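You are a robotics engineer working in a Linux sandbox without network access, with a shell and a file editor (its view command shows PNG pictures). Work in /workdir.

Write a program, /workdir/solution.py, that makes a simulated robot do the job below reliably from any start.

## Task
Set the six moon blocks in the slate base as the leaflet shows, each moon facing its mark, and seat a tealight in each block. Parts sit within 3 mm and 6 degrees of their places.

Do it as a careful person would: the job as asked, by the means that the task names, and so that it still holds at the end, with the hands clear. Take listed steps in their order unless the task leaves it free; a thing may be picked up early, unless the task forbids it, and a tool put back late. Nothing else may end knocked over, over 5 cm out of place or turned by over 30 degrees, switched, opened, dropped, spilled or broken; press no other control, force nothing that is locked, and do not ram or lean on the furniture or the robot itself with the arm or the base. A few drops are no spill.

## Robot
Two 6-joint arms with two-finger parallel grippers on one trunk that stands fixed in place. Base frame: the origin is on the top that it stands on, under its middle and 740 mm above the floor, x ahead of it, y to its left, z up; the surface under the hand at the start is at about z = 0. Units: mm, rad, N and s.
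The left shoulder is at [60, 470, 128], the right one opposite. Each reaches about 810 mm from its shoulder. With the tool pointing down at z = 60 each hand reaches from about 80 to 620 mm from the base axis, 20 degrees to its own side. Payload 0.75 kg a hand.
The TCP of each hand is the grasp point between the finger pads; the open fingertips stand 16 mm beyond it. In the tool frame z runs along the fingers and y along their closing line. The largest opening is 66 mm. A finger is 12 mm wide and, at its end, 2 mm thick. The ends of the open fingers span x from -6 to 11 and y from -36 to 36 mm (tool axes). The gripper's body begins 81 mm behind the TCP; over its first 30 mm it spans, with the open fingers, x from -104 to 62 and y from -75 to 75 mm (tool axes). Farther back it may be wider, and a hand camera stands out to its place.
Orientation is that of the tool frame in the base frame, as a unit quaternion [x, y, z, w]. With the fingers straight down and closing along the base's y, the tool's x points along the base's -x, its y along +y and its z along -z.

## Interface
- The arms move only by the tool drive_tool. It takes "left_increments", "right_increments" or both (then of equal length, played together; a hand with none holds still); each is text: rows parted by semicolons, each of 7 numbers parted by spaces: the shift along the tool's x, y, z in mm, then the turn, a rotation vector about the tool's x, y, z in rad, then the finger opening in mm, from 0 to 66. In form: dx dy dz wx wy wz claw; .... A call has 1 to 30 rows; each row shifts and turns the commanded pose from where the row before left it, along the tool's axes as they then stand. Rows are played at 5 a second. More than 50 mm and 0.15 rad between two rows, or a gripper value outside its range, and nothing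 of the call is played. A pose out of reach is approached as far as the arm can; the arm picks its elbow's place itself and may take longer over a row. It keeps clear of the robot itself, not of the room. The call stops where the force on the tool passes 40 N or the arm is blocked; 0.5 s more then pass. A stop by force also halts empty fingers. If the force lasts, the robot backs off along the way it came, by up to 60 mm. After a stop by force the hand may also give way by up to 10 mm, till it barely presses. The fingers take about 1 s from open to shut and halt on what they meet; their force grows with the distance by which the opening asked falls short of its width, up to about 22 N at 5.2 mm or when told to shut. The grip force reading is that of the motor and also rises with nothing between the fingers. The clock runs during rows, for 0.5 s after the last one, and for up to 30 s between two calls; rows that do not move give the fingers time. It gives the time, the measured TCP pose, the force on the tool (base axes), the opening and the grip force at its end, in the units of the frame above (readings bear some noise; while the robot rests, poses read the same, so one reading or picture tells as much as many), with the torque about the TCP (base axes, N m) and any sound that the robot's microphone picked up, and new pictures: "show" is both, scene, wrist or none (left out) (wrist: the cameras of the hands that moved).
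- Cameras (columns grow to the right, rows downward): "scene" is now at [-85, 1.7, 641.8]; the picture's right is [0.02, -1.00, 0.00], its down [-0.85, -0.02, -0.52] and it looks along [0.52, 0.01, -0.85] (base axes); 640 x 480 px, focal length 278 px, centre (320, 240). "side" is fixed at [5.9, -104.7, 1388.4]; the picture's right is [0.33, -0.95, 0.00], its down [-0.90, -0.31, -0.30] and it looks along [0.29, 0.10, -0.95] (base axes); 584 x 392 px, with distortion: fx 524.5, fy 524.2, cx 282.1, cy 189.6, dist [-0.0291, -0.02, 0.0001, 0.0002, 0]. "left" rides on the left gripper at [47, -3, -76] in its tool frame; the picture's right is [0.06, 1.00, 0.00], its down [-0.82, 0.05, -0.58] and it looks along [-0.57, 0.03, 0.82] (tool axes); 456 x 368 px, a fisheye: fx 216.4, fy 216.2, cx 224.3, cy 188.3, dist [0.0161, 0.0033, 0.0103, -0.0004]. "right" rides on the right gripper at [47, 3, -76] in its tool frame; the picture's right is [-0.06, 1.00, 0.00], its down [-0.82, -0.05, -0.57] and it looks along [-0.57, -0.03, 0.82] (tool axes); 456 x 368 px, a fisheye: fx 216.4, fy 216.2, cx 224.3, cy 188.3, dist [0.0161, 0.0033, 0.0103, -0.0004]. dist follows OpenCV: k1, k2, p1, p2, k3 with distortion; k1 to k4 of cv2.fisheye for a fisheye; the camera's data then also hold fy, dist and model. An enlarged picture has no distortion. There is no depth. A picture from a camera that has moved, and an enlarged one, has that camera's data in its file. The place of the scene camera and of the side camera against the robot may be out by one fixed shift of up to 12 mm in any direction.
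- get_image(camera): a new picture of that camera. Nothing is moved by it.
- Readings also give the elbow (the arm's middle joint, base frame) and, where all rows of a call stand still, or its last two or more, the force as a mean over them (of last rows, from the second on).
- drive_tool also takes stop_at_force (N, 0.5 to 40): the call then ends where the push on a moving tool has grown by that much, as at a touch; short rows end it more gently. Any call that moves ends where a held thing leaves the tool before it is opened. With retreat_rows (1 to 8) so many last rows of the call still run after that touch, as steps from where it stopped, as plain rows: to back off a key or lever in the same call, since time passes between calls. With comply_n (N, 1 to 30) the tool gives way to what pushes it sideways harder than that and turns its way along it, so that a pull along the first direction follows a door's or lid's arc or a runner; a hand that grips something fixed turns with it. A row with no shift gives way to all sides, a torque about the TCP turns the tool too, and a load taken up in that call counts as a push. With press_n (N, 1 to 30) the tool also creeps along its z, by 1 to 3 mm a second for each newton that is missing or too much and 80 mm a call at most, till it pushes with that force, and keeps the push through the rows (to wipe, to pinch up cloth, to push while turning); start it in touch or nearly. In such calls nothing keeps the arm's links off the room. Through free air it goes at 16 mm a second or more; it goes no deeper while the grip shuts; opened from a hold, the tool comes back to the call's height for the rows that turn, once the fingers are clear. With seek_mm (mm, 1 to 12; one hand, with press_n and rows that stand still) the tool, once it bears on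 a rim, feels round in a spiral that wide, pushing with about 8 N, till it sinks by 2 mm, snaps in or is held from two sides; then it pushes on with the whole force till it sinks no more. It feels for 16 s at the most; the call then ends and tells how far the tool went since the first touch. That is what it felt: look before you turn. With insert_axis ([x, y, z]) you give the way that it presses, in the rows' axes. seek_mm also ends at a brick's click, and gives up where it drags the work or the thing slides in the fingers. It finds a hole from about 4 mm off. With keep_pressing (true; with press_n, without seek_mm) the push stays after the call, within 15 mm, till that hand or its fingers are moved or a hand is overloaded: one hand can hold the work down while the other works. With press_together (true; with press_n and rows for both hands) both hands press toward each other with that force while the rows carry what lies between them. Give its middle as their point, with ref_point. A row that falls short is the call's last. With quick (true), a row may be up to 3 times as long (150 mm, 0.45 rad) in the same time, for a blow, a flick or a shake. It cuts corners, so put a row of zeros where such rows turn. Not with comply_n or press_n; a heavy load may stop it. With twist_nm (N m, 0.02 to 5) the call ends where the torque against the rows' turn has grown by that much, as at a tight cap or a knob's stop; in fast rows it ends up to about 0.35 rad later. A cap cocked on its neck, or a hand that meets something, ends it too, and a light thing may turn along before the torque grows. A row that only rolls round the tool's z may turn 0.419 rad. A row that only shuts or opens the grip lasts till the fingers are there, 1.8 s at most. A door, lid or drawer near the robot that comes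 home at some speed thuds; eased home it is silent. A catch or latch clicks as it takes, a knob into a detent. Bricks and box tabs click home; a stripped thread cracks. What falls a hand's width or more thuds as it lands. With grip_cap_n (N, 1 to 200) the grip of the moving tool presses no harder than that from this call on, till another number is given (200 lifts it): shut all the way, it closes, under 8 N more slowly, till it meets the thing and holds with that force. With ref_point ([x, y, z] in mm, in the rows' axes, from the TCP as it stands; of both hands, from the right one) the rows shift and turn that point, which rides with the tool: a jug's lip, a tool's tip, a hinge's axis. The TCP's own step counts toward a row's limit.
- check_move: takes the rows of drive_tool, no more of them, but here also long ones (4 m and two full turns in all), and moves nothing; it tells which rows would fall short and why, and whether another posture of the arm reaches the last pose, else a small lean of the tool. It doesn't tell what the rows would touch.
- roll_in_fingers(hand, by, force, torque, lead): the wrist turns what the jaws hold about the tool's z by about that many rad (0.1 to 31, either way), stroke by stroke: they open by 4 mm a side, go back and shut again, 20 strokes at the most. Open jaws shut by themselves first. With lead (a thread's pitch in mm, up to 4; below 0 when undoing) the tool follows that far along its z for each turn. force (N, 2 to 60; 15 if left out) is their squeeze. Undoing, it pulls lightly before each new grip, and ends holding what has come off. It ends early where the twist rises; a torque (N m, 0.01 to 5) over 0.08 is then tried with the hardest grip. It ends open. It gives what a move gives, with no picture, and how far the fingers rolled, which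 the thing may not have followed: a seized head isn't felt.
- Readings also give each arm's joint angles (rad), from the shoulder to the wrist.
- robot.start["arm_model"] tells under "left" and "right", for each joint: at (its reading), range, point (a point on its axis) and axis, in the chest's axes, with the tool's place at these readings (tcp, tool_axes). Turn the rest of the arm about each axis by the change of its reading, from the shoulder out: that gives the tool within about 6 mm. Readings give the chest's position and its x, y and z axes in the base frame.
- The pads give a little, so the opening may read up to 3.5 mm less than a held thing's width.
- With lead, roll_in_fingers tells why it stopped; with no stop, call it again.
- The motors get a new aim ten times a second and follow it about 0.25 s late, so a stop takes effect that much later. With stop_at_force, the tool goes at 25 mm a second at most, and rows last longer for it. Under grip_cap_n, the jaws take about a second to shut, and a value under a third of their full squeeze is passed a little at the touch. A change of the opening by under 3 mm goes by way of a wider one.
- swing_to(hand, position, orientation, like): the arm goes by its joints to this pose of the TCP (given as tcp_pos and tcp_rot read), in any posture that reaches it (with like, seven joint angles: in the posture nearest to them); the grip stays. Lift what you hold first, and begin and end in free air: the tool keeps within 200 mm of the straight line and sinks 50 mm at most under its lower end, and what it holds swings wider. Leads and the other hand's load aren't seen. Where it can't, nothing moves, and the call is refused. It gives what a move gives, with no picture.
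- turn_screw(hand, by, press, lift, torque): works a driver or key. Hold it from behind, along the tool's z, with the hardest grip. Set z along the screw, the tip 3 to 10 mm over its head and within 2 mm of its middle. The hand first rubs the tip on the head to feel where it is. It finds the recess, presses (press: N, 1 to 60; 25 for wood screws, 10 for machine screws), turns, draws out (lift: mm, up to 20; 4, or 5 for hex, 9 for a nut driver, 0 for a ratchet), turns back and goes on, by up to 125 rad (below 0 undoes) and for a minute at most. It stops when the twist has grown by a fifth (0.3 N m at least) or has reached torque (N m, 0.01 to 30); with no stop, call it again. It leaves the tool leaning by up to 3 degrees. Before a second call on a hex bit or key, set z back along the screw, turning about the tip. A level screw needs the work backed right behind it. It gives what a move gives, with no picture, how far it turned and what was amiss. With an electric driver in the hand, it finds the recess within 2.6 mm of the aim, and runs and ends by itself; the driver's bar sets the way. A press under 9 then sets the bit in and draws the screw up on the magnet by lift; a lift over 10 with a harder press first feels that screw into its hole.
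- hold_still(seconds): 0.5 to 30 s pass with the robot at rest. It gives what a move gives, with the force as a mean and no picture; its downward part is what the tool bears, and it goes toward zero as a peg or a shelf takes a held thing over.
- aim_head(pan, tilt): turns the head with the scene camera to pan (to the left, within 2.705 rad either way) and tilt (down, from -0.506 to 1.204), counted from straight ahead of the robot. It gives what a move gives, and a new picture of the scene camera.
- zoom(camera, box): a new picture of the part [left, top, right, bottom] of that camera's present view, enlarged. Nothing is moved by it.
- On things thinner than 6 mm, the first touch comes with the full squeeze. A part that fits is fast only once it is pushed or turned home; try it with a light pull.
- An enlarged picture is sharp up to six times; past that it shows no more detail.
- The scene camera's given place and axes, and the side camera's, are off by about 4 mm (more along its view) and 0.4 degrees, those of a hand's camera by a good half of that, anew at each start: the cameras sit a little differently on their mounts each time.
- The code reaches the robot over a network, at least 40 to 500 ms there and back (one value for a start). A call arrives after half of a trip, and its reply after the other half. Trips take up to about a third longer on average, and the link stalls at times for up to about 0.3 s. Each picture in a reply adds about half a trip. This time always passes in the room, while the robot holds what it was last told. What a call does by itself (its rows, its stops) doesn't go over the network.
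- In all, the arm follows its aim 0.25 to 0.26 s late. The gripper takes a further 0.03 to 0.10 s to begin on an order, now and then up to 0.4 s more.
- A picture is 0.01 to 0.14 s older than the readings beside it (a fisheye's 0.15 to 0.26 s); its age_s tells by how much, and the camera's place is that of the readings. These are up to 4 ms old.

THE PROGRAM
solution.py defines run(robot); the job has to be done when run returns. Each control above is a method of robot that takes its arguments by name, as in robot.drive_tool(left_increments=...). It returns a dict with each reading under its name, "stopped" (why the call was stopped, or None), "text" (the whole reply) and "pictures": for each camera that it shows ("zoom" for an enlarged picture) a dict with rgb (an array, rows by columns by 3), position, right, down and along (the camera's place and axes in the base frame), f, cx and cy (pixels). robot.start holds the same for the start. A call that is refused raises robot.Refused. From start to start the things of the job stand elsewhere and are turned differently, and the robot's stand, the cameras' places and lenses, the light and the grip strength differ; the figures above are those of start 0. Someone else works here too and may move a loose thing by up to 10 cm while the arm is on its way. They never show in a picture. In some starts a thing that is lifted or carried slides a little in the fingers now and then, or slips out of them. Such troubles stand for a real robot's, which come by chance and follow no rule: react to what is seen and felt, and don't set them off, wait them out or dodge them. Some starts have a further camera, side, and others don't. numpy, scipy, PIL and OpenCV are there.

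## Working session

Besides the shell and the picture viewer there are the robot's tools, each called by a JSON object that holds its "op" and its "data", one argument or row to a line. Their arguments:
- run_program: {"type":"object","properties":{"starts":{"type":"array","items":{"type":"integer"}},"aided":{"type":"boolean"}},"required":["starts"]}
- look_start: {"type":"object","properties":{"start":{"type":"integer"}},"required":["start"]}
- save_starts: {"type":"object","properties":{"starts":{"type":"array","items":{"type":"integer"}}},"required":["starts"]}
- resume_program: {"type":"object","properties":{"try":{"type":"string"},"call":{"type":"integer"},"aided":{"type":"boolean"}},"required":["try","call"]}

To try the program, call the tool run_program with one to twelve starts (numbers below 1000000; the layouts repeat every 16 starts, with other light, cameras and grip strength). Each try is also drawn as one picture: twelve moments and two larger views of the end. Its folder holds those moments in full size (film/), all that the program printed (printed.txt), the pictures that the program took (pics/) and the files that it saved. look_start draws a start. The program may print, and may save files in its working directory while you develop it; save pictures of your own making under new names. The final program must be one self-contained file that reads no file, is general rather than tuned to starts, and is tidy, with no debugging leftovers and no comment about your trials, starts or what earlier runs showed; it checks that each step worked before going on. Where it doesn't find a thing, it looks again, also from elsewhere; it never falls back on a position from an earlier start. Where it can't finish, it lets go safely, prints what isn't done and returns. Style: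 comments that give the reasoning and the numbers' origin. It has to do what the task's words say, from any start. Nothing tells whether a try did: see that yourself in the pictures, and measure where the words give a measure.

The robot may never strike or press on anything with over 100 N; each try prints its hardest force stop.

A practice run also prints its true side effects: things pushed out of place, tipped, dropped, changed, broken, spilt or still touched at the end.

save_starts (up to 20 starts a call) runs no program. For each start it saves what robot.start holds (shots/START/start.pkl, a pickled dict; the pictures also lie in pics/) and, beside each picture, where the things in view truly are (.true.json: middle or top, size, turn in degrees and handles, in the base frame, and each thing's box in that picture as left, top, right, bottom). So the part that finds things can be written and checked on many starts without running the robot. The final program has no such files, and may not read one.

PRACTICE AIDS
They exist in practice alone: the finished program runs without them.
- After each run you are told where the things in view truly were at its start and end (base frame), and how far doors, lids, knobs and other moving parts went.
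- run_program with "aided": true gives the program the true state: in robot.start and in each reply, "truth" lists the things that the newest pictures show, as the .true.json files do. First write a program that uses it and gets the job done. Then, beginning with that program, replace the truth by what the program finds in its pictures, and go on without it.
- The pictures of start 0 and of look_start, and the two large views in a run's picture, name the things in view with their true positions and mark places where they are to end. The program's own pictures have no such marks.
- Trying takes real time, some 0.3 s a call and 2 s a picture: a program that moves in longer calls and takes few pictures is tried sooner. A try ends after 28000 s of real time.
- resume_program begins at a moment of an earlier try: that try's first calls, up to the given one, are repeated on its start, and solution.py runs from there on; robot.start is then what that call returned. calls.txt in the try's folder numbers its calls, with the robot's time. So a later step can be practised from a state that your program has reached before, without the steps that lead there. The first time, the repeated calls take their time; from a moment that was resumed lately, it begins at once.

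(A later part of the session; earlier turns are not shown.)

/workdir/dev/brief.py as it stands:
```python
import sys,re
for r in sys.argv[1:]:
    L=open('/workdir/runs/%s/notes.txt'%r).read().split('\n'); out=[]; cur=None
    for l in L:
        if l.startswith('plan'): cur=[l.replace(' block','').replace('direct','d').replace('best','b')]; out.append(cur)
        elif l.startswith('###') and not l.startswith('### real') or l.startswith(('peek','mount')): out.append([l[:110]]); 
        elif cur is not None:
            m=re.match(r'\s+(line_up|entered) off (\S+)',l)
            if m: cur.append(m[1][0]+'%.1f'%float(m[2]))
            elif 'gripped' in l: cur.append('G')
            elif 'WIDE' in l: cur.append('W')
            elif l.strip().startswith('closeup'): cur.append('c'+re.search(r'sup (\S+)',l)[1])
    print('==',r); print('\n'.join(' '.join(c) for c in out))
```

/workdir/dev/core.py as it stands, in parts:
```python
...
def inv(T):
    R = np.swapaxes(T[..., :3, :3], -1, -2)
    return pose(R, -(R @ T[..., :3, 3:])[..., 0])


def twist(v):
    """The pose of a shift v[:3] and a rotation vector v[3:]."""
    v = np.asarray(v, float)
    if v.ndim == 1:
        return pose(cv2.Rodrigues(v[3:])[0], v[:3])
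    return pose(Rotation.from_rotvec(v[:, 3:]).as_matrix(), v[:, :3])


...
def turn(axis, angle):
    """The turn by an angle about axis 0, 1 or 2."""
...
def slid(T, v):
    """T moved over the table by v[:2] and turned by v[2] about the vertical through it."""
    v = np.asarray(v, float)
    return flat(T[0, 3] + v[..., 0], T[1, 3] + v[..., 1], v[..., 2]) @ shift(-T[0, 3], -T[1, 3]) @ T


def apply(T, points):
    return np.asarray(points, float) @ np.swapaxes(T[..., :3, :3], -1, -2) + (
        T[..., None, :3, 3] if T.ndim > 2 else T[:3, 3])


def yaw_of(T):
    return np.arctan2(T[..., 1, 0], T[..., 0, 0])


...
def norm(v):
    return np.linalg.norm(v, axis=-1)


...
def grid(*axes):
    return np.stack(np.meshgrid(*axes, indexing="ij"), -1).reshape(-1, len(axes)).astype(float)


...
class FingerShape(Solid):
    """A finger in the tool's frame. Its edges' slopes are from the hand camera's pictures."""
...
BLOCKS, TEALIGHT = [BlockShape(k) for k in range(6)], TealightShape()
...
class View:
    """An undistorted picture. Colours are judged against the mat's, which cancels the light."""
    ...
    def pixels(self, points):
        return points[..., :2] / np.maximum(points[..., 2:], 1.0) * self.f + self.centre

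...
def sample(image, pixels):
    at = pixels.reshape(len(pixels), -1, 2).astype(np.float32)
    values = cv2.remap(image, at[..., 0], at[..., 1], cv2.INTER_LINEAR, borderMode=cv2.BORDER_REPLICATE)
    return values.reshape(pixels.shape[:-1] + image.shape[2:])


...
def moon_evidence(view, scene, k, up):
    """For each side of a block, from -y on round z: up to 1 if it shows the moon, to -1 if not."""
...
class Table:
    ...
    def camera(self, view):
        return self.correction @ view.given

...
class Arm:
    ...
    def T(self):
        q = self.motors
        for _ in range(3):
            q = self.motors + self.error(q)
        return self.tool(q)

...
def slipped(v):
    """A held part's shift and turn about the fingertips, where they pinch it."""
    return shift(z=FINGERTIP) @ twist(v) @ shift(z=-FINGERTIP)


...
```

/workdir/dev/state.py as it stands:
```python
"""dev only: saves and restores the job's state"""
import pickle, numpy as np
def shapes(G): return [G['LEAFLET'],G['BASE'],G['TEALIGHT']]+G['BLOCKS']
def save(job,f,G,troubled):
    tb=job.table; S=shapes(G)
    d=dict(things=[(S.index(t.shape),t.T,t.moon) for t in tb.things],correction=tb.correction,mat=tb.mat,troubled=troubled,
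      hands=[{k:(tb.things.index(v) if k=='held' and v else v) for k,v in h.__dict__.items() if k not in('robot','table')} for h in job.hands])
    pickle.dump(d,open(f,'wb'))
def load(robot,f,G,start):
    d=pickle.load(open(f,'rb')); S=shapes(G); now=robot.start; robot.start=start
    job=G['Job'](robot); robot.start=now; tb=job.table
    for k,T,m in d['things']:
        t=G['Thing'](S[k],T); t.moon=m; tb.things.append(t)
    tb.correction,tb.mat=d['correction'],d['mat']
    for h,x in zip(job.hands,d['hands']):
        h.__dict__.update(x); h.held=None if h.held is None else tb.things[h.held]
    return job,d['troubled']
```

{"op": "run_program", "data": {
  "starts": [2,3,4,5,6,7,8,9],
  "aided": true
}}

```text
start 2: the program ran to its end; ended at 748 s after 380 calls; force stops 0; side effects: none; picture: runs/014_start2/film.png
truly, at the start (base frame, mm): slate base middle [421.0, -44.0, 8.0], turned 78.0 degrees; thin crescent moon block middle [258.0, -245.0, 23.0], turned 144.0 degrees; wide crescent moon block middle [271.0, 417.0, 26.0], turned -17.0 degrees; half moon block middle [340.0, -362.0, 29.0], turned 121.0 degrees; gibbous moon block middle [316.0, 203.0, 32.0], turned -3.0 degrees; nearly full moon block middle [502.0, -304.0, 35.0], turned -28.0 degrees; full moon block middle [529.0, 323.0, 38.0], turned -92.0 degrees; unlit tealight middle [213.0, 177.0, 9.0], turned -87.0 degrees; unlit tealight middle [127.0, -44.0, 9.0], turned -166.0 degrees; unlit tealight middle [320.0, 337.0, 9.0], turned 171.0 degrees; unlit tealight middle [271.0, -67.0, 9.0], turned 61.0 degrees; unlit tealight middle [113.0, -310.0, 9.0], turned -112.0 degrees; unlit tealight middle [198.0, -158.0, 9.0], turned -68.0 degrees; leaflet middle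 [629.0, -30.0, 133.0], turned -90.0 degrees
truly, at the end (base frame, mm): slate base middle [421.0, -45.0, 8.0], turned 78.0 degrees; thin crescent moon block middle [382.0, -199.0, 31.0], turned 78.0 degrees; wide crescent moon block middle [395.0, -137.0, 34.0], turned 79.0 degrees; half moon block middle [408.0, -74.0, 37.0], turned 78.0 degrees; gibbous moon block middle [420.0, -11.0, 40.0], turned 78.0 degrees; nearly full moon block middle [433.0, 50.0, 43.0], turned 78.0 degrees; full moon block middle [447.0, 114.0, 46.0], turned 169.0 degrees; unlit tealight middle [447.0, 114.0, 84.0], turned -122.0 degrees; unlit tealight middle [420.0, -11.0, 72.0], turned 109.0 degrees; unlit tealight middle [433.0, 51.0, 78.0], turned 24.0 degrees; unlit tealight middle [382.0, -199.0, 54.0], turned -75.0 degrees; unlit tealight middle [395.0, -138.0, 60.0], turned 54.0 degrees; unlit tealight middle [408.0, -74.0, 66.0], turned -33.0 degrees; tent spire middle [295.0, 700.0, 34.0], turned -90.0 degrees; top dome middle [215.0, 700.0, 23.0], turned -90.0 degrees; large dome middle [215.0, 775.0, 30.0], turned -90.0 degrees
the gibbous moon block is no longer where it was
All six blocks are set, each with its tealight.
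real 1133 cpu 127

start 3: the program ran to its end; ended at 593 s after 293 calls; force stops 0; side effects: none; picture: runs/014_start3/film.png
truly, at the start (base frame, mm): slate base middle [378.0, 70.0, 8.0], turned -90.0 degrees; thin crescent moon block middle [116.0, -36.0, 23.0], turned -4.0 degrees; wide crescent moon block middle [544.0, 331.0, 26.0], turned -89.0 degrees; half moon block middle [336.0, -181.0, 29.0], turned 31.0 degrees; gibbous moon block middle [498.0, 411.0, 32.0], turned 46.0 degrees; nearly full moon block middle [476.0, -71.0, 35.0], turned -47.0 degrees; full moon block middle [197.0, 402.0, 38.0], turned 120.0 degrees; unlit tealight middle [113.0, 208.0, 9.0], turned 82.0 degrees; unlit tealight middle [485.0, 189.0, 9.0], turned 0.0 degrees; unlit tealight middle [480.0, 87.0, 9.0], turned -5.0 degrees; unlit tealight middle [284.0, 360.0, 9.0], turned -106.0 degrees; unlit tealight middle [208.0, 178.0, 9.0], turned 49.0 degrees; unlit tealight middle [222.0, 60.0, 9.0], turned 171.0 degrees; cracked pane middle [445.0, -670.0, 12.0], turned -90.0 degrees; new pane middle [210.0, -700.0, 12.0], turned -70.0 degrees; leaflet middle [629.0, 70.0, 133.0], turned -90.0 degrees
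truly, at the end (base frame, mm): slate base middle [378.0, 70.0, 8.0], turned -90.0 degrees; thin crescent moon block middle [386.0, 230.0, 31.0], turned -90.0 degrees; wide crescent moon block middle [385.0, 167.0, 34.0], turned -90.0 degrees; half moon block middle [385.0, 102.0, 37.0], turned -89.0 degrees; gibbous moon block middle [385.0, 37.0, 40.0], turned -90.0 degrees; nearly full moon block middle [386.0, -26.0, 43.0], turned -90.0 degrees; full moon block middle [386.0, -90.0, 46.0], turned -90.0 degrees; unlit tealight middle [385.0, 167.0, 60.0], turned 61.0 degrees; unlit tealight middle [386.0, 230.0, 54.0], turned -90.0 degrees; unlit tealight middle [385.0, 38.0, 72.0], turned -67.0 degrees; unlit tealight middle [385.0, -26.0, 78.0], turned -157.0 degrees; unlit tealight middle [385.0, 102.0, 66.0], turned -115.0 degrees; unlit tealight middle [385.0, -90.0, 84.0], turned 160.0 degrees; new pane middle [210.0, -700.0, 12.0], turned -70.0 degrees; cracked pane middle [445.0, -670.0, 12.0], turned -90.0 degrees; tent spire middle [295.0, 800.0, 34.0], turned -90.0 degrees
All six blocks are set, each with its tealight.
real 915 cpu 102

start 4: the program ran to its end; ended at 277 s after 160 calls; force stops 0; side effects: none; picture: runs/014_start4/film.png
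truly, at the start (base frame, mm): slate base middle [228.0, 70.0, 8.0], turned -90.0 degrees; thin crescent moon block middle [374.0, -292.0, 23.0], turned -18.0 degrees; wide crescent moon block middle [349.0, 414.0, 26.0], turned -130.0 degrees; half moon block middle [80.0, -175.0, 29.0], turned -174.0 degrees; gibbous moon block middle [141.0, 278.0, 32.0], turned -75.0 degrees; nearly full moon block middle [405.0, -189.0, 35.0], turned 115.0 degrees; full moon block middle [107.0, 94.0, 38.0], turned -131.0 degrees; unlit tealight middle [114.0, 199.0, 9.0], turned 115.0 degrees; unlit tealight middle [197.0, 322.0, 9.0], turned -169.0 degrees; unlit tealight middle [83.0, 7.0, 9.0], turned -21.0 degrees; unlit tealight middle [17.0, 99.0, 9.0], turned -101.0 degrees; unlit tealight middle [191.0, -187.0, 9.0], turned 166.0 degrees; unlit tealight middle [320.0, 82.0, 9.0], turned -79.0 degrees; leaflet middle [470.0, 87.0, 133.0], turned -91.0 degrees
truly, at the end (base frame, mm): slate base middle [228.0, 70.0, 8.0], turned -90.0 degrees; thin crescent moon block middle [374.0, -292.0, 23.0], turned -18.0 degrees; wide crescent moon block middle [349.0, 414.0, 26.0], turned -130.0 degrees; half moon block middle [80.0, -175.0, 29.0], turned -174.0 degrees; gibbous moon block middle [141.0, 278.0, 32.0], turned -75.0 degrees; nearly full moon block middle [405.0, -189.0, 35.0], turned 115.0 degrees; full moon block middle [107.0, 94.0, 38.0], turned -131.0 degrees; unlit tealight middle [114.0, 199.0, 9.0], turned 115.0 degrees; unlit tealight middle [197.0, 322.0, 9.0], turned -169.0 degrees; unlit tealight middle [83.0, 7.0, 9.0], turned -21.0 degrees; unlit tealight middle [17.0, 99.0, 9.0], turned -101.0 degrees; unlit tealight middle [191.0, -187.0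, 9.0], turned 166.0 degrees; unlit tealight middle [320.0, 82.0, 9.0], turned -79.0 degrees; cracked pane middle [295.0, -670.0, 12.0], turned -90.0 degrees; new pane middle [60.0, -700.0, 12.0], turned -70.0 degrees
he thin crescent block to its place
no hand can take the thin crescent block to its place
no hand can take the thin crescent block to its place
no hand can take the thin crescent block to its place
no hand can take the thin crescent block to its place
no hand can take the thin crescent block to its place
no hand can take the thin crescent block to its place
no hand can take the thin crescent block to its place
no hand can take the thin crescent block to its place
no hand can take the thin crescent block to its place
no hand can take the thin crescent block to its place
no hand can take the thin crescent block to its place
no hand can take the thin crescent block to its place
no hand can take the thin crescent block to its place
no hand can take the thin crescent block to its place
no hand can take the thin crescent block to its place
no hand can take the thin crescent block to its place
no hand can take the thin crescent block to its place
no hand can take the thin crescent block to its place
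no hand can take the thin crescent block to its place
no hand can take the thin crescent block to its place
no hand can take the thin crescent block to its place
no hand can take the thin crescent block to its place
no hand can take the thin crescent block to its place
no hand can take the thin crescent block to its place
no hand can take the thin crescent block to its place
no hand can take the thin crescent block to its place
no hand can take the thin crescent block to its place
no hand can take the thin crescent block to its place
no hand can take the thin crescent block to its place
no hand can take the thin crescent block to its place
no hand can take the thin crescent block to its place
no hand can take the thin crescent block to its place
no hand can take the thin crescent block to its place
no hand can take the thin crescent block to its place
no hand can take the thin crescent block to its place
no hand can take the thin crescent block to its place
no hand can take the thin crescent block to its place
the thin crescent block is not set; the wide crescent block is not set; the half moon block is not set; the gibbous moon block is not set; the nearly full moon block is not set; the full moon block is not set; the thin crescent block has no tealight; the wide crescent block has no tealight; the half moon block has no tealight; the gibbous moon block has no tealight; the nearly full moon block has no tealight; the full moon block has no tealight
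real 541 cpu 127

start 5: the program ran to its end; ended at 599 s after 340 calls; force stops 0; side effects: none; picture: runs/014_start5/film.png
truly, at the start (base frame, mm): slate base middle [422.0, -7.0, 8.0], turned -91.0 degrees; thin crescent moon block middle [141.0, -116.0, 23.0], turned 81.0 degrees; wide crescent moon block middle [394.0, 319.0, 26.0], turned 49.0 degrees; half moon block middle [218.0, -351.0, 29.0], turned 87.0 degrees; gibbous moon block middle [147.0, 245.0, 32.0], turned 150.0 degrees; nearly full moon block middle [478.0, -302.0, 35.0], turned -173.0 degrees; full moon block middle [522.0, 305.0, 38.0], turned -171.0 degrees; unlit tealight middle [252.0, 163.0, 9.0], turned -115.0 degrees; unlit tealight middle [334.0, 166.0, 9.0], turned -167.0 degrees; unlit tealight middle [518.0, 2.0, 9.0], turned 18.0 degrees; unlit tealight middle [236.0, 23.0, 9.0], turned -30.0 degrees; unlit tealight middle [523.0, 113.0, 9.0], turned 4.0 degrees; unlit tealight middle [216.0, -179.0, 9.0], turned 85.0 degrees; leaflet middle [679.0, 20.0, 133.0], turned -90.0 degrees
truly, at the end (base frame, mm): slate base middle [422.0, -7.0, 8.0], turned -91.0 degrees; thin crescent moon block middle [431.0, 153.0, 31.0], turned -91.0 degrees; wide crescent moon block middle [430.0, 89.0, 34.0], turned -90.0 degrees; half moon block middle [430.0, 25.0, 37.0], turned -90.0 degrees; gibbous moon block middle [429.0, -38.0, 40.0], turned -90.0 degrees; nearly full moon block middle [428.0, -103.0, 43.0], turned -91.0 degrees; full moon block middle [428.0, -166.0, 46.0], turned -91.0 degrees; unlit tealight middle [432.0, 153.0, 54.0], turned 23.0 degrees; unlit tealight middle [430.0, 25.0, 66.0], turned 158.0 degrees; unlit tealight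 middle [518.0, 2.0, 9.0], turned 18.0 degrees; unlit tealight middle [236.0, 23.0, 9.0], turned -30.0 degrees; unlit tealight middle [431.0, 89.0, 60.0], turned -57.0 degrees; unlit tealight middle [216.0, -179.0, 9.0], turned 85.0 degrees; top dome middle [265.0, 750.0, 23.0], turned -90.0 degrees; tent spire middle [345.0, 750.0, 34.0], turned -90.0 degrees; new pane middle [260.0, -750.0, 12.0], turned -70.0 degrees
no hand can take the tealight to its place
no hand can take the tealight to its place
no hand can take the tealight to its place
no hand can take the tealight to its place
no hand can take the tealight to its place
no hand can take the tealight to its place
no hand can take the tealight to its place
no hand can take the tealight to its place
no hand can take the tealight to its place
no hand can take the tealight to its place
no hand can take the tealight to its place
no hand can take the tealight to its place
no hand can take the tealight to its place
no hand can take the tealight to its place
no hand can take the tealight to its place
no hand can take the tealight to its place
no hand can take the tealight to its place
no hand can take the tealight to its place
no hand can take the tealight to its place
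no hand can take the tealight to its place
no hand can take the tealight to its place
no hand can take the tealight to its place
no hand can take the tealight to its place
no hand can take the tealight to its place
no hand can take the tealight to its place
no hand can take the tealight to its place
no hand can take the tealight to its place
no hand can take the tealight to its place
no hand can take the tealight to its place
no hand can take the tealight to its place
no hand can take the tealight to its place
no hand can take the tealight to its place
no hand can take the tealight to its place
no hand can take the tealight to its place
no hand can take the tealight to its place
no hand can take the tealight to its place
no hand can take the tealight to its place
no hand can take the tealight to its place
no hand can take the tealight to its place
no hand can take the tealight to its place
no hand can take the tealight to its place
no hand can take the tealight to its place
no hand can take the tealight to its place
no hand can take the tealight to its place
no hand can take the tealight to its place
no hand can take the tealight to its place
no hand can take the tealight to its place
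no hand can take the tealight to its place
no hand can take the tealight to its place
no hand can take the tealight to its place
no hand can take the tealight to its place
the gibbous moon block has no tealight; the nearly full moon block has no tealight; the full moon block has no tealight
real 1027 cpu 216

start 6: the program ran to its end; ended at 630 s after 305 calls; force stops 0; side effects: none; picture: runs/014_start6/film.png
truly, at the start (base frame, mm): slate base middle [328.0, 70.0, 8.0], turned -90.0 degrees; thin crescent moon block middle [196.0, -260.0, 23.0], turned 44.0 degrees; wide crescent moon block middle [361.0, 334.0, 26.0], turned -90.0 degrees; half moon block middle [334.0, -344.0, 29.0], turned 19.0 degrees; gibbous moon block middle [188.0, 98.0, 32.0], turned -134.0 degrees; nearly full moon block middle [562.0, -221.0, 35.0], turned -121.0 degrees; full moon block middle [422.0, 111.0, 38.0], turned 78.0 degrees; unlit tealight middle [193.0, 264.0, 9.0], turned -132.0 degrees; unlit tealight middle [477.0, 412.0, 9.0], turned 175.0 degrees; unlit tealight middle [238.0, -64.0, 9.0], turned -138.0 degrees; unlit tealight middle [227.0, 394.0, 9.0], turned -120.0 degrees; unlit tealight middle [121.0, -22.0, 9.0], turned 66.0 degrees; unlit tealight middle [80.0, 118.0, 9.0], turned 153.0 degrees; leaflet middle [579.0, 70.0, 133.0], turned -90.0 degrees
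truly, at the end (base frame, mm): slate base middle [328.0, 70.0, 8.0], turned -90.0 degrees; thin crescent moon block middle [336.0, 230.0, 31.0], turned -90.0 degrees; wide crescent moon block middle [335.0, 166.0, 34.0], turned -90.0 degrees; half moon block middle [335.0, 103.0, 37.0], turned -90.0 degrees; gibbous moon block middle [336.0, 38.0, 40.0], turned -90.0 degrees; nearly full moon block middle [336.0, -25.0, 43.0], turned -90.0 degrees; full moon block middle [335.0, -90.0, 46.0], turned -90.0 degrees; unlit tealight middle [336.0, 102.0, 66.0], turned 40.0 degrees; unlit tealight middle [335.0, 166.0, 60.0], turned -173.0 degrees; unlit tealight middle [336.0, -25.0, 78.0], turned -32.0 degrees; unlit tealight middle [336.0, 38.0, 72.0], turned -22.0 degrees; unlit tealight middle [335.0, -89.0, 84.0], turned -3.0 degrees; unlit tealight middle [336.0, 230.0, 54.0], turned 1.0 degrees; cracked pane middle [395.0, -670.0, 12.0], turned -90.0 degrees; new pane middle [160.0, -700.0, 12.0], turned -70.0 degrees; tent spire middle [245.0, 800.0, 34.0], turned -90.0 degrees
All six blocks are set, each with its tealight.
real 916 cpu 103

start 7: the program ran to its end; ended at 814 s after 350 calls; force stops 0; side effects: none; picture: runs/014_start7/film.png
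truly, at the start (base frame, mm): slate base middle [443.0, -5.0, 8.0], turned -80.0 degrees; thin crescent moon block middle [149.0, -261.0, 23.0], turned 53.0 degrees; wide crescent moon block middle [360.0, 331.0, 26.0], turned 103.0 degrees; half moon block middle [529.0, -420.0, 29.0], turned -29.0 degrees; gibbous moon block middle [235.0, 299.0, 32.0], turned -63.0 degrees; nearly full moon block middle [644.0, -233.0, 35.0], turned 59.0 degrees; full moon block middle [346.0, 252.0, 38.0], turned 98.0 degrees; unlit tealight middle [500.0, 274.0, 9.0], turned 18.0 degrees; unlit tealight middle [158.0, 173.0, 9.0], turned 55.0 degrees; unlit tealight middle [244.0, 1.0, 9.0], turned -13.0 degrees; unlit tealight middle [316.0, 18.0, 9.0], turned 68.0 degrees; unlit tealight middle [204.0, -178.0, 9.0], turned -128.0 degrees; unlit tealight middle [421.0, -293.0, 9.0], turned -13.0 degrees; leaflet middle [653.0, 57.0, 133.0], turned -87.0 degrees
truly, at the end (base frame, mm): slate base middle [443.0, -5.0, 8.0], turned -80.0 degrees; thin crescent moon block middle [422.0, 154.0, 31.0], turned -80.0 degrees; wide crescent moon block middle [433.0, 91.0, 34.0], turned -79.0 degrees; half moon block middle [445.0, 28.0, 37.0], turned -80.0 degrees; gibbous moon block middle [456.0, -35.0, 40.0], turned -81.0 degrees; nearly full moon block middle [467.0, -98.0, 43.0], turned -80.0 degrees; full moon block middle [478.0, -161.0, 46.0], turned -80.0 degrees; unlit tealight middle [445.0, 29.0, 66.0], turned -97.0 degrees; unlit tealight middle [423.0, 154.0, 54.0], turned 161.0 degrees; unlit tealight middle [466.0, -98.0, 78.0], turned 75.0 degrees; unlit tealight middle [434.0, 91.0, 60.0], turned 69.0 degrees; unlit tealight middle [477.0, -161.0, 84.0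], turned -173.0 degrees; unlit tealight middle [455.0, -35.0, 72.0], turned -65.0 degrees; top dome middle [265.0, 700.0, 23.0], turned -90.0 degrees; tent spire middle [345.0, 700.0, 34.0], turned -90.0 degrees; new pane middle [260.0, -800.0, 12.0], turned -70.0 degrees
All six blocks are set, each with its tealight.
real 1123 cpu 114

start 8: the program ran to its end; ended at 623 s after 284 calls; force stops 0; side effects: none; picture: runs/014_start8/film.png
truly, at the start (base frame, mm): slate base middle [420.0, 95.0, 8.0], turned -85.0 degrees; thin crescent moon block middle [208.0, -241.0, 23.0], turned 44.0 degrees; wide crescent moon block middle [556.0, 393.0, 26.0], turned 163.0 degrees; half moon block middle [200.0, -26.0, 29.0], turned 70.0 degrees; gibbous moon block middle [245.0, 106.0, 32.0], turned -168.0 degrees; nearly full moon block middle [532.0, -192.0, 35.0], turned -165.0 degrees; full moon block middle [242.0, 300.0, 38.0], turned -66.0 degrees; unlit tealight middle [534.0, 165.0, 9.0], turned 160.0 degrees; unlit tealight middle [304.0, -98.0, 9.0], turned 143.0 degrees; unlit tealight middle [105.0, 99.0, 9.0], turned -9.0 degrees; unlit tealight middle [264.0, 221.0, 9.0], turned 166.0 degrees; unlit tealight middle [452.0, -166.0, 9.0], turned -27.0 degrees; unlit tealight middle [421.0, -322.0, 9.0], turned -18.0 degrees; leaflet middle [679.0, 20.0, 133.0], turned -90.0 degrees
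truly, at the end (base frame, mm): slate base middle [420.0, 95.0, 8.0], turned -85.0 degrees; thin crescent moon block middle [412.0, 255.0, 31.0], turned -85.0 degrees; wide crescent moon block middle [418.0, 191.0, 34.0], turned -85.0 degrees; half moon block middle [424.0, 128.0, 37.0], turned -85.0 degrees; gibbous moon block middle [429.0, 64.0, 40.0], turned -85.0 degrees; nearly full moon block middle [436.0, 0.0, 43.0], turned -85.0 degrees; full moon block middle [441.0, -63.0, 46.0], turned -85.0 degrees; unlit tealight middle [425.0, 128.0, 66.0], turned 84.0 degrees; unlit tealight middle [429.0, 63.0, 72.0], turned 121.0 degrees; unlit tealight middle [411.0, 255.0, 54.0], turned -152.0 degrees; unlit tealight middle [418.0, 191.0, 60.0], turned -57.0 degrees; unlit tealight middle [436.0, 0.0, 78.0], turned 7.0 degrees; unlit tealight middle [441.0, -63.0, 84.0], turned 127.0 degrees; top dome middle [265.0, 750.0, 23.0], turned -90.0 degrees; tent spire middle [345.0, 750.0, 34.0], turned -90.0 degrees; new pane middle [260.0, -750.0, 12.0], turned -70.0 degrees
All six blocks are set, each with its tealight.
real 880 cpu 94

start 9: the program ran to its end; ended at 0 s after 0 calls; force stops 0; side effects: none; picture: runs/014_start9/film.png
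truly, at the start (base frame, mm): slate base middle [351.0, -116.0, 8.0], turned -87.0 degrees; thin crescent moon block middle [186.0, -90.0, 23.0], turned 147.0 degrees; wide crescent moon block middle [302.0, 361.0, 26.0], turned -49.0 degrees; half moon block middle [281.0, -394.0, 29.0], turned 156.0 degrees; gibbous moon block middle [111.0, 265.0, 32.0], turned -34.0 degrees; nearly full moon block middle [445.0, -397.0, 35.0], turned -32.0 degrees; full moon block middle [443.0, 254.0, 38.0], turned 160.0 degrees; unlit tealight middle [204.0, 259.0, 9.0], turned 86.0 degrees; unlit tealight middle [233.0, 99.0, 9.0], turned -73.0 degrees; unlit tealight middle [37.0, -197.0, 9.0], turned 149.0 degrees; unlit tealight middle [124.0, 24.0, 9.0], turned -101.0 degrees; unlit tealight middle [227.0, 163.0, 9.0], turned 155.0 degrees; unlit tealight middle [132.0, -197.0, 9.0], turned 158.0 degrees; leaflet middle [528.0, -34.0, 133.0], turned -91.0 degrees
truly, at the end (base frame, mm): slate base middle [351.0, -116.0, 8.0], turned -87.0 degrees; thin crescent moon block middle [186.0, -90.0, 23.0], turned 147.0 degrees; wide crescent moon block middle [302.0, 361.0, 26.0], turned -49.0 degrees; half moon block middle [281.0, -394.0, 29.0], turned 156.0 degrees; gibbous moon block middle [111.0, 265.0, 32.0], turned -34.0 degrees; nearly full moon block middle [445.0, -397.0, 35.0], turned -32.0 degrees; full moon block middle [443.0, 254.0, 38.0], turned 160.0 degrees; unlit tealight middle [204.0, 259.0, 9.0], turned 86.0 degrees; unlit tealight middle [233.0, 99.0, 9.0], turned -73.0 degrees; unlit tealight middle [37.0, -197.0, 9.0], turned 149.0 degrees; unlit tealight middle [124.0, 24.0, 9.0], turned -101.0 degrees; unlit tealight middle [227.0, 163.0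, 9.0], turned 155.0 degrees; unlit tealight middle [132.0, -197.0, 9.0], turned 158.0 degrees; leaflet middle [528.0, -34.0, 133.0], turned -91.0 degrees
ceback (most recent call last):
  File "solution.py", line 1559, in run
    try: run0(rb)
         ~~~~^^^^
  File "solution.py", line 1546, in run
    Job(robot).work()
    ~~~~~~~~~~~~~~~^^
  File "solution.py", line 1521, in work
    self.park()
    ~~~~~~~~~^^
  File "solution.py", line 1383, in park
    hand.park()
    ~~~~~~~~~^^
  File "solution.py", line 1044, in park
    self.travel(self.parking)
    ~~~~~~~~~~~^^^^^^^^^^^^^^
  File "solution.py", line 1040, in travel
    self.follow(self.route(goal))
                ~~~~~~~~~~^^^^^^
  File "solution.py", line 1037, in route
    raise Trouble(f"the {self.hand} hand has no free way")
<run_path>.Trouble: the left hand has no free way

real 2 cpu 2
```

```bash
cd /workdir; ls runs/014_start2 | grep -v -e ^look0 -e ^state; python3 dev/brief.py 014_start2 014_start3 014_start6 014_start7 014_start8 014_start5| uniq | cut -c1-130 | head -130
```

```text
calls.txt
film
film.png
log.pkl
look100.jpg
look101.jpg
look102.jpg
look103.jpg
look104.jpg
look105.jpg
look106.jpg
look107.jpg
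look108.jpg
look109.jpg
look110.jpg
looks.pkl
notes.txt
pics
printed.txt
solution.py
== 014_start2
mount {'x': array([-3.01, -1.28,  2.61])}
mount {'x': array([-2.61,  2.85,  0.64])}
peek {'moon': array([ 0., -1.,  1., -1.])}
plan thin crescent d 0.1 b 0.1 right final tilt 0 l3.1 l2.2 l1.1 G l2.1 l0.6 e0.4 c1.0
plan wide crescent d inf b 5.0 left via [240.   0.] tilt 0 l2.0 l2.6 l1.6 l1.5 G c0.99
plan wide crescent d 0.0 b 0.0 right final tilt 0 l1.4 G l1.8 l0.9 e5.1 e4.6 e0.0 c0.99
plan half moon d 0.1 b 0.1 right final tilt 8 l0.9 G l2.3 l0.9 e1.8 e0.2 c1.0
plan gibbous moon d 2.0 b 2.0 left final tilt 30 W c0.05
### the gibbous moon block is no longer where it was
plan gibbous moon d 2.5 b 2.5 left final tilt 23 l1.4 G l2.3 l2.6 l0.4 e6.6 e6.7 e-0.1 c1.0
peek {'moon': array([-1., -1., -1.,  1.])}
plan nearly full moon d 2.3 b 2.3 right final tilt 30 l0.5 G l2.2 l1.3 e3.9 e1.7 c1.0
plan full moon d 0.3 b 0.3 left final tilt 8 l1.4 G l2.2 l0.6 e-0.1 c1.0
peek {'moon': array([-1.,  0.,  0., -1.])}
peek {'moon': array([-1.,  1.,  0., -1.])}
plan full moon d inf b 5.6 left via [345. 105.] tilt 8 l1.2 G c0.96
plan full moon d 0.3 b 0.3 left final tilt 8 l0.8 G l3.0 l1.0 e6.4 e6.1 e-0.5 c1.0
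plan tealight d 0.0 b 0.0 right final tilt 0 l2.8 l2.2 l1.6 l1.3 G l0.8 e0.8 c0.98
plan tealight d 0.0 b 0.0 right final tilt 0 l1.2 G l1.9 l0.7 e-0.4 c1.0
plan tealight d 0.1 b 0.1 right final tilt 8 l1.5 G l1.7 l0.8 e0.1 c0.98
plan tealight d 0.9 b 0.9 right final tilt 23 l0.8 G l0.9 e2.2 e0.8 c1.0
plan tealight d 0.8 b 0.8 left final tilt 16 l1.0 G l0.7 e-0.1 c0.98
plan tealight d 0.3 b 0.3 left final tilt 8 l2.0 l0.9 G l1.1 e-0.5 c1.0
### All six blocks are set, each with its tealight.
== 014_start3
mount {'x': array([-5.8 , -0.28,  1.77])}
mount {'x': array([-1.66,  0.29,  1.79])}
peek {'moon': array([ 1.  , -1.  ,  0.  , -0.59])}
plan thin crescent d 0.1 b 0.1 left final tilt 0 l1.3 G l0.4 e-0.4 c1.0
plan wide crescent d 0.4 b 0.4 left final tilt 16 l1.4 G l0.9 e0.6 c1.0
peek {'moon': array([ 1.  , -1.  , -1.  , -0.82])}
plan half moon d 6.7 b 5.0 right via [170.   0.] tilt 0 l0.4 G c1.0
plan half moon d 0.0 b 0.0 left final tilt 0 l2.4 l1.1 G l1.7 l0.9 e0.7 c1.0
plan gibbous moon d 0.4 b 0.4 left final tilt 8 l0.9 G l0.3 e0.4 c1.0
plan nearly full moon d 4.2 b 4.2 left final tilt 36 l0.8 G l2.0 l0.7 e0.5 c1.0
peek {'moon': array([ 1.  ,  0.  , -1.  , -0.77])}
plan full moon d 3.8 b 3.8 left final tilt 36 l1.0 G l1.8 l1.1 e-0.3 c1.0
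plan tealight d 0.0 b 0.0 left final tilt 0 l2.1 l0.8 G l0.7 e0.2 c1.0
plan tealight d 0.0 b 0.0 left final tilt 0 l1.2 G l1.6 e-0.4 c1.0
plan tealight d 0.0 b 0.0 left final tilt 0 l1.2 G l2.0 l1.6 l1.1 e-0.2 c1.0
plan tealight d 1.4 b 1.4 left final tilt 8 l0.7 G l0.2 e-0.0 c0.98
plan tealight d 1.1 b 1.1 left final tilt 23 l1.4 G l1.0 e0.6 c1.0
plan tealight d 0.3 b 0.3 right final tilt 8 l0.7 G l0.9 e0.9 c1.0
### All six blocks are set, each with its tealight.
== 014_start6
mount {'x': array([-0.05, -3.24,  0.55])}
mount {'x': array([-4.33,  0.93,  2.35])}
peek {'moon': array([ 1.  , -1.  , -0.75,  0.  ])}
plan thin crescent d inf b 5.8 right via [ 135. -105.] tilt 0 l0.7 G c0.94
plan thin crescent d 0.8 b 0.8 left final tilt 16 l1.9 l0.6 G l1.0 e0.2 c1.0
plan wide crescent d 0.1 b 0.1 left final tilt 8 l0.6 G l0.9 e0.1 c1.0
peek {'moon': array([ 1.  , -0.95, -1.  , -0.71])}
plan half moon d 3.4 b 3.4 right final tilt 30 l0.8 G l0.7 e0.5 c1.0
plan gibbous moon d 0.1 b 0.1 left final tilt 8 l1.2 G l1.1 e0.5 c1.0
plan nearly full moon d 0.4 b 0.4 right final tilt 16 l0.2 G l1.7 l0.6 e1.3 c1.0
plan full moon d 5.6 b 5.2 left via [205.  35.] tilt 8 l0.5 G c1.0
plan full moon d 0.1 b 0.1 right final tilt 8 l1.0 G l1.9 l0.9 e-0.0 c1.0
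plan tealight d 0.0 b 0.0 left final tilt 0 l1.2 G l0.6 e0.3 c1.0
plan tealight d 0.0 b 0.0 left final tilt 0 l1.3 G l2.0 l0.7 e0.6 c0.98
plan tealight d 0.0 b 0.0 left final tilt 0 l1.0 G l2.2 l1.6 e0.5 c1.0
plan tealight d 0.1 b 0.1 left final tilt 8 l0.9 G l2.0 l2.0 W l1.4 e-1.0 c1.0
plan tealight d 0.2 b 0.2 right final tilt 8 l1.3 G l1.8 l2.5 l0.4 e0.6 c1.0
plan tealight d 0.0 b 0.0 right final tilt 0 l1.9 l0.7 G l1.3 e0.7 c0.98
### All six blocks are set, each with its tealight.
== 014_start7
mount {'x': array([-2.9 ,  2.05, -4.06])}
mount {'x': array([-5.64,  0.83,  2.62])}
peek {'moon': array([ 0.  ,  1.  , -1.  , -0.81])}
plan thin crescent d inf b 5.1 right via [135.   0.] tilt 0 l0.6 G c0.96
plan thin crescent d 0.1 b 0.1 left final tilt 0 l2.9 l2.7 l1.5 G l0.8 e-0.0 c1.0
peek {'moon': array([ 1.  , -0.64, -1.  , -0.62])}
plan wide crescent d 0.1 b 0.1 left final tilt 8 l0.5 G l0.4 e0.4 c1.0
peek {'moon': array([ 1.  , -0.88, -0.9 , -0.61])}
plan half moon d 6.5 b 5.9 right via [310. -70.] tilt 0 l2.0 l1.0 G c0.99
plan half moon d 0.9 b 0.9 left final tilt 23 l1.1 G l2.4 l0.7 e2.6 e1.3 c1.0
plan gibbous moon d 2.6 b 2.6 left final tilt 30 l1.0 G l1.4 e1.4 c1.0
peek {'moon': array([ 0.,  0., -1., -1.])}
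plan nearly full moon d inf b 7.5 right via [135.   0.] tilt 36 l0.5 G c1.0
plan nearly full moon d 1.4 b 1.4 right final tilt 8 l0.6 G l1.3 e0.1 c1.0
plan full moon d inf b 5.3 left via [170.  35.] tilt 0 l0.7 G c0.98
plan full moon d 0.3 b 0.3 right final tilt 8 l0.8 G l2.2 l0.4 e-0.1 c1.0
plan tealight d 0.0 b 0.0 left final tilt 0 l1.4 G l1.5 e0.1 c1.0
plan tealight d 0.1 b 0.1 left final tilt 8 l0.4 G l1.9 l1.6 l1.3 e0.3 c1.0
plan tealight d 0.9 b 0.9 left final tilt 23 l0.6 G l1.4 e1.6 e1.7 c1.0
plan tealight d 1.4 b 1.4 right final tilt 23 l0.6 G l1.2 e1.6 e0.2 c1.0
plan tealight d 0.7 b 0.7 right final tilt 16 l0.4 G l1.5 e1.2 c1.0
plan tealight d 0.2 b 0.2 right final tilt 8 l0.9 G l0.6 e0.6 c1.0
### All six blocks are set, each with its tealight.
== 014_start8
mount {'x': array([-4.56,  2.67,  3.7 ])}
mount {'x': array([-3.17,  0.36, -0.74])}
peek {'moon': array([ 1.  , -1.  , -0.66,  0.  ])}
plan thin crescent d inf b 5.4 right via [310.   0.] tilt 8 l1.3 G c1.0
plan thin crescent d 0.3 b 0.3 left final tilt 8 l2.7 l0.8 G l1.1 e-0.0 c1.0
peek {'moon': array([ 0.  ,  1.  , -0.97, -1.  ])}
plan wide crescent d 0.0 b 0.0 left final tilt 0 l1.5 G l1.0 e0.3 c1.0
plan half moon d 0.1 b 0.1 left final tilt 0 l2.2 l0.8 G l1.8 l1.2 e0.3 c1.0
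plan gibbous moon d 0.4 b 0.4 left final tilt 16 l1.0 G l1.4 e0.0 c1.0
plan nearly full moon d 1.7 b 1.7 right final tilt 30 l1.3 G l1.0 e0.3 c0.98
plan full moon d 5.3 b 5.3 left final tilt 36 l0.4 G l1.7 l1.5 e0.2 c1.0
peek {'moon': array([ 0.,  0.,  1., -1.])}
plan tealight d 0.0 b 0.0 left final tilt 0 l0.5 G l0.9 e-0.6 c0.98
plan tealight d 0.0 b 0.0 left final tilt 0 l0.8 G l1.0 e0.5 c1.0
plan tealight d 0.4 b 0.4 left final tilt 8 l1.3 G l0.9 e0.1 c1.0
plan tealight d 1.1 b 1.1 left final tilt 23 l2.6 l0.8 G l0.9 e1.3 c1.0
plan tealight d 1.5 b 1.5 right final tilt 30 l1.0 G l0.2 e0.9 c1.0
plan tealight d 0.5 b 0.5 right final tilt 16 l0.7 G l0.6 e0.0 c1.0
### All six blocks are set, each with its tealight.
== 014_start5
mount {'x': array([-2.04, -2.83, -2.81])}
mount {'x': array([-3.84, -0.61, -2.31])}
peek {'moon': array([-1.  ,  1.  ,  0.  , -0.48])}
plan thin crescent d 1.7 b 1.7 left final tilt 16 l0.8 G l1.4 e0.0 c1.0
plan wide crescent d 0.2 b 0.2 left final tilt 8 l0.7 G l1.8 l2.4 l1.1 e0.2 c1.0
peek {'moon': array([-0.85,  1.  , -0.94, -1.  ])}
plan half moon d 1.8 b 1.8 right final tilt 30 l0.4 G l1.4 e1.5 c0.97
peek {'moon': array([-1. ,  1. ,  0. , -0.9])}
plan gibbous moon d 2.6 b 2.6 left final tilt 36 l1.2 G l2.8 l0.3 e2.4 e0.2 c0.98
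plan nearly full moon d 0.1 b 0.1 right final tilt 8 l1.6 G l1.0 e0.2 c1.0
peek {'moon': array([-1.  ,  1.  , -0.95, -1.  ])}
plan full moon d inf b 5.1 left via [135.   0.] tilt 0 l1.1 G c0.98
plan full moon d 0.0 b 0.0 right final tilt 0 l1.0 G l2.4 l1.1 e6.0 e0.1 c1.0
plan tealight d 0.0 b 0.0 left final tilt 0 l0.6 G l0.5 e0.0 c1.0
peek {'moon': array([ 1.  ,  0.  ,  0.  , -0.74])}
plan tealight d 0.7 b 0.7 left final tilt 16 l0.4 G l2.8 l0.4 e0.5 c1.0
plan tealight d 0.9 b 0.9 left final tilt 23 l0.8 G l0.8 e0.4 c1.0
plan tealight d inf b inf left final tilt 0
### no hand can take the tealight to its place
plan tealight d inf b inf left final tilt 0
```

```bash
cd /workdir; head -24 runs/014_start4/notes.txt | cut -c1-170; ls runs/014_start4/pics | head -3; ls runs/014_start4/state* | head -8; cat > dev/show.py <<'E'
# draws a saved state over the last scene overview before it
import sys,pickle; sys.path.insert(0,'/workdir/dev')
import core; from core import *
import state
run,f=sys.argv[1:3]; log=pickle.load(open(f'/workdir/runs/{run}/log.pkl','rb')); n=int(f)
class R: start=log[0][2]
job,_=state.load(R(),f'/workdir/runs/{run}/state{n:04d}.pkl',vars(core),R.start); tb=job.table
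p=[o for k,a,o in log[:n+1] if k=='get_image'][-1]['pictures']['scene']; v=View(p); im=cv2.resize(p['rgb'][:,:,::-1],None,fx=2,fy=2)
for t in tb.things:
    px=(v.pixels(apply(inv(tb.camera(v))@t.T,t.shape.corners))+.5)*2
    cv2.polylines(im,[cv2.convexHull(px.astype(np.int32))],True,(0,255,255),1); print(t.shape.name,t.T[:3,3].round(0),round(np.degrees(yaw_of(t.T))))
cv2.imwrite('/tmp/m.png',im[60:820,100:1180])
E
python3 dev/show.py 014_start4 $(ls runs/014_start4/state* | sed -n 7p | grep -o '[0-9]\{4\}')
```

```text
mount {'x': array([-2.91,  0.3 , -4.25])}
mount {'x': array([-5.01, -0.05,  4.27])}
-- call 19 t 10.3 missing []
  L1 t42.7 l at [169. 324. 157.] dT [-0.9  5.9 -1.1 -3.4  1.2  5.1] sup 566/612   
-- call 21 t 42.7 missing []
  L2 t49.0 l at [192. 177. 154.] dT [-1.   3.8 -1.  -0.2 -0.2  0. ] sup 611/639   
-- call 23 t 49.0 missing []
  L3 t61.0 r at [ 169. -193.  162.] dT [-0.9 -1.1  2.1  2.6 -2.5 -3.1] sup 590/615   
-- call 26 t 61.0 missing []
  L4 t67.5 r at [190. -50. 164.] dT [-0.5 -0.4  2.9  0.2 -0.1  0.1] sup 583/645   
-- call 28 t 67.5 missing []
  L5 t75.7 r at [ 426. -383.   81.] dT [ 2.7 -0.  -2.8  0.2  0.7  0.1] sup 573/639 tgt 0.96 [-0.   0.1 -0. ]  
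peek {'moon': array([ 1., -1.,  0., -1.])}
-- call 31 t 75.7 missing []
plan thin crescent block direct inf best inf left final tilt 0
### no hand can take the thin crescent block to its place
-- call 31 t 75.7 missing []
   check tealight [195. 318.   9.] sup None [0.12 0.12] -0.0
plan thin crescent block direct inf best inf left final tilt 0
### no hand can take the thin crescent block to its place
-- call 34 t 85.1 missing []
   check tealight [195. 318.   9.] sup None [0.16 0.13] -0.0
plan thin crescent block direct inf best inf left final tilt 0
### no hand can take the thin crescent block to its place
000_left.json
000_left.png
000_right.json
runs/014_start4/state0019.pkl
runs/014_start4/state0021.pkl
runs/014_start4/state0023.pkl
runs/014_start4/state0026.pkl
runs/014_start4/state0028.pkl
runs/014_start4/state0031.pkl
runs/014_start4/state0034.pkl
runs/014_start4/state0036.pkl
slate base [228.  66.   0.] -90
gibbous moon block [139. 273.   0.] 106
full moon block [106.  89.   0.] 49
half moon block [  82. -181.    0.] 6
nearly full moon block [ 407. -192.    0.] 26
wide crescent block [345. 410.   0.] 50
thin crescent block [ 377. -296.    0.] -18
tealight [17. 94.  0.] 44
tealight [83.  2.  0.] 34
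tealight [113. 194.   0.] 90
tealight [ 193. -192.    0.] 7
tealight [195. 318.   0.] 81
tealight [320.  78.   0.] 54
leaflet [390.  83.   0.] -90
```

View /tmp/m.png

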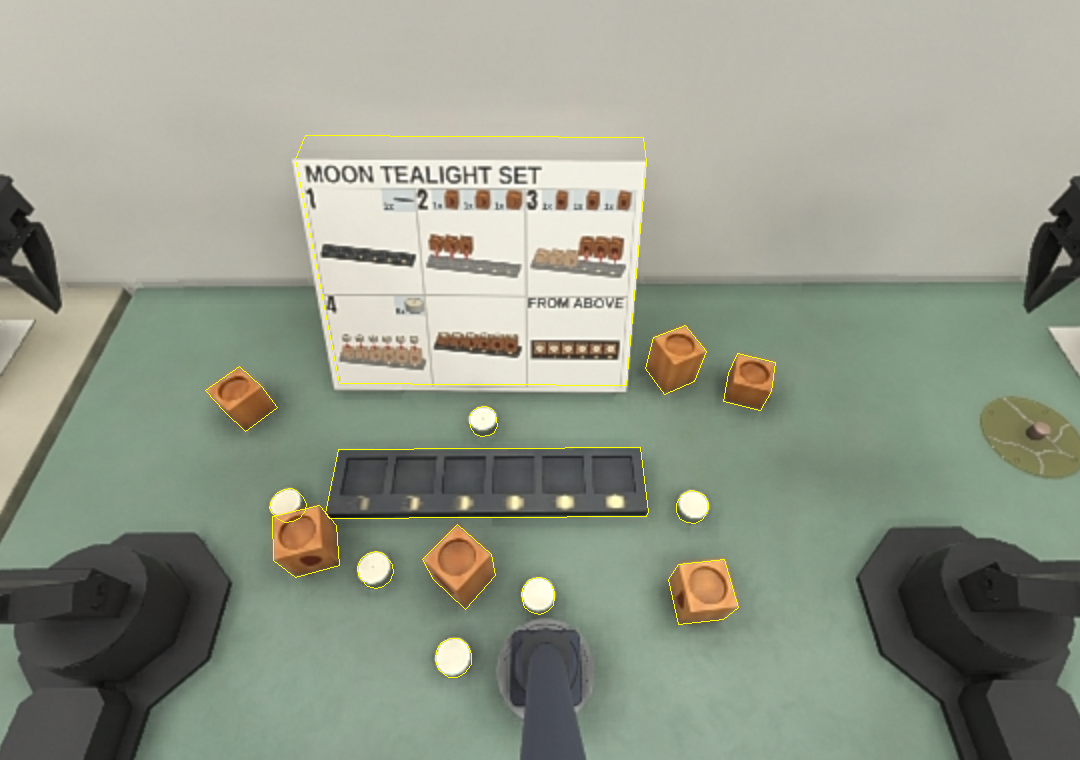

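```bash
cd /workdir; cat > dev/t_moon.py <<'E'
import sys,pickle; sys.path.insert(0,'/workdir/dev')
import core; from core import *
import state; S=state.shapes(vars(core)); rows=[]; crops=[]
for run in sys.argv[1:]:
    log=pickle.load(open(f'/workdir/runs/{run}/log.pkl','rb')); Ls=pickle.load(open(f'/workdir/runs/{run}/looks.pkl','rb'))
    for l in Ls:
        o=log[l['call']][2]; view=View(o['pictures']['zoom'],l['mat']); x=l['x']; T0=l['guess']@twist(x[:6]); cam=T0@l['mount']
        mem=[(S[k],slid(T,x[12+3*i:15+3*i]) if i<3 else T) for i,(k,T) in enumerate(l['things'])]
        if l['held']: mem.append((S[l['held']],T0@slipped(x[6:12])@l['grip']))
        mem+=[(FingerShape(s,l['width']),T0) for s in (-1,1)]
        scene=[(s,inv(cam)@T) for s,T in mem]
        for k,(shape,T) in enumerate(scene):
            if shape not in BLOCKS: continue
            tr=[t for t in o.get('truth',[]) if t['name'].startswith(shape.name[:-6]) and 'block' in t['name']]
            if not tr: continue
            good=int(round((tr[0]['yaw']-np.degrees(yaw_of(mem[k][1])))/90))%4
            ev=moon_evidence(view,scene,k,cam[2,:3])
            for side in np.flatnonzero(ev):
                g=grid(np.arange(30,-30,-.5),np.arange(-30,30,.5)); P=np.c_[g[:,1],np.full(len(g),-26),g[:,0]+shape.height/2+4]
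                F=T@turn(2,side*np.pi/2); im=sample(view.rgb,view.pixels(apply(F,P)).reshape(120,120,2))
                eye=inv(F)[:3,3]-[0,-26,shape.height/2+4]
                rows.append(dict(run=run,n=l['n'],phase=shape.phase,moon=side==good,ev=ev[side],cos=-eye[1]/norm(eye),px=view.f*-eye[1]/norm(eye)**2,im=im,mat=view.mat))
pickle.dump(rows,open('/tmp/moon.pkl','wb'))
bad=[r for r in rows if (r['ev']>0)!=r['moon']]
print(len(rows),sum(r['moon'] for r in rows),'bad',len(bad),'missed',sum(r['moon'] for r in bad))
ims=[]
for r in bad[:40]:
    im=np.clip(r['im']*r['mat'],0,255).astype(np.uint8)[:,:,::-1].copy(); cv2.putText(im,'%s %d p%d'%(r['run'][9:],r['n'],r['phase']),(1,10),0,.35,(255,255,255)); cv2.putText(im,'%.1f c%.2f'%(r['ev'],r['cos']),(1,116),0,.35,(255,255,255)); ims.append(im)
while len(ims)%10 or not ims: ims.append(np.zeros((120,120,3),np.uint8))
cv2.imwrite('/tmp/m.png',np.vstack([np.hstack(ims[i:i+10]) for i in range(0,len(ims),10)]))
E
time python3 dev/t_moon.py 014_start2 014_start3 014_start5 014_start6 014_start7 014_start8
```

```text
480 128 bad 25 missed 0
real	0m23.489s
user	0m21.706s
sys	0m1.874s
```

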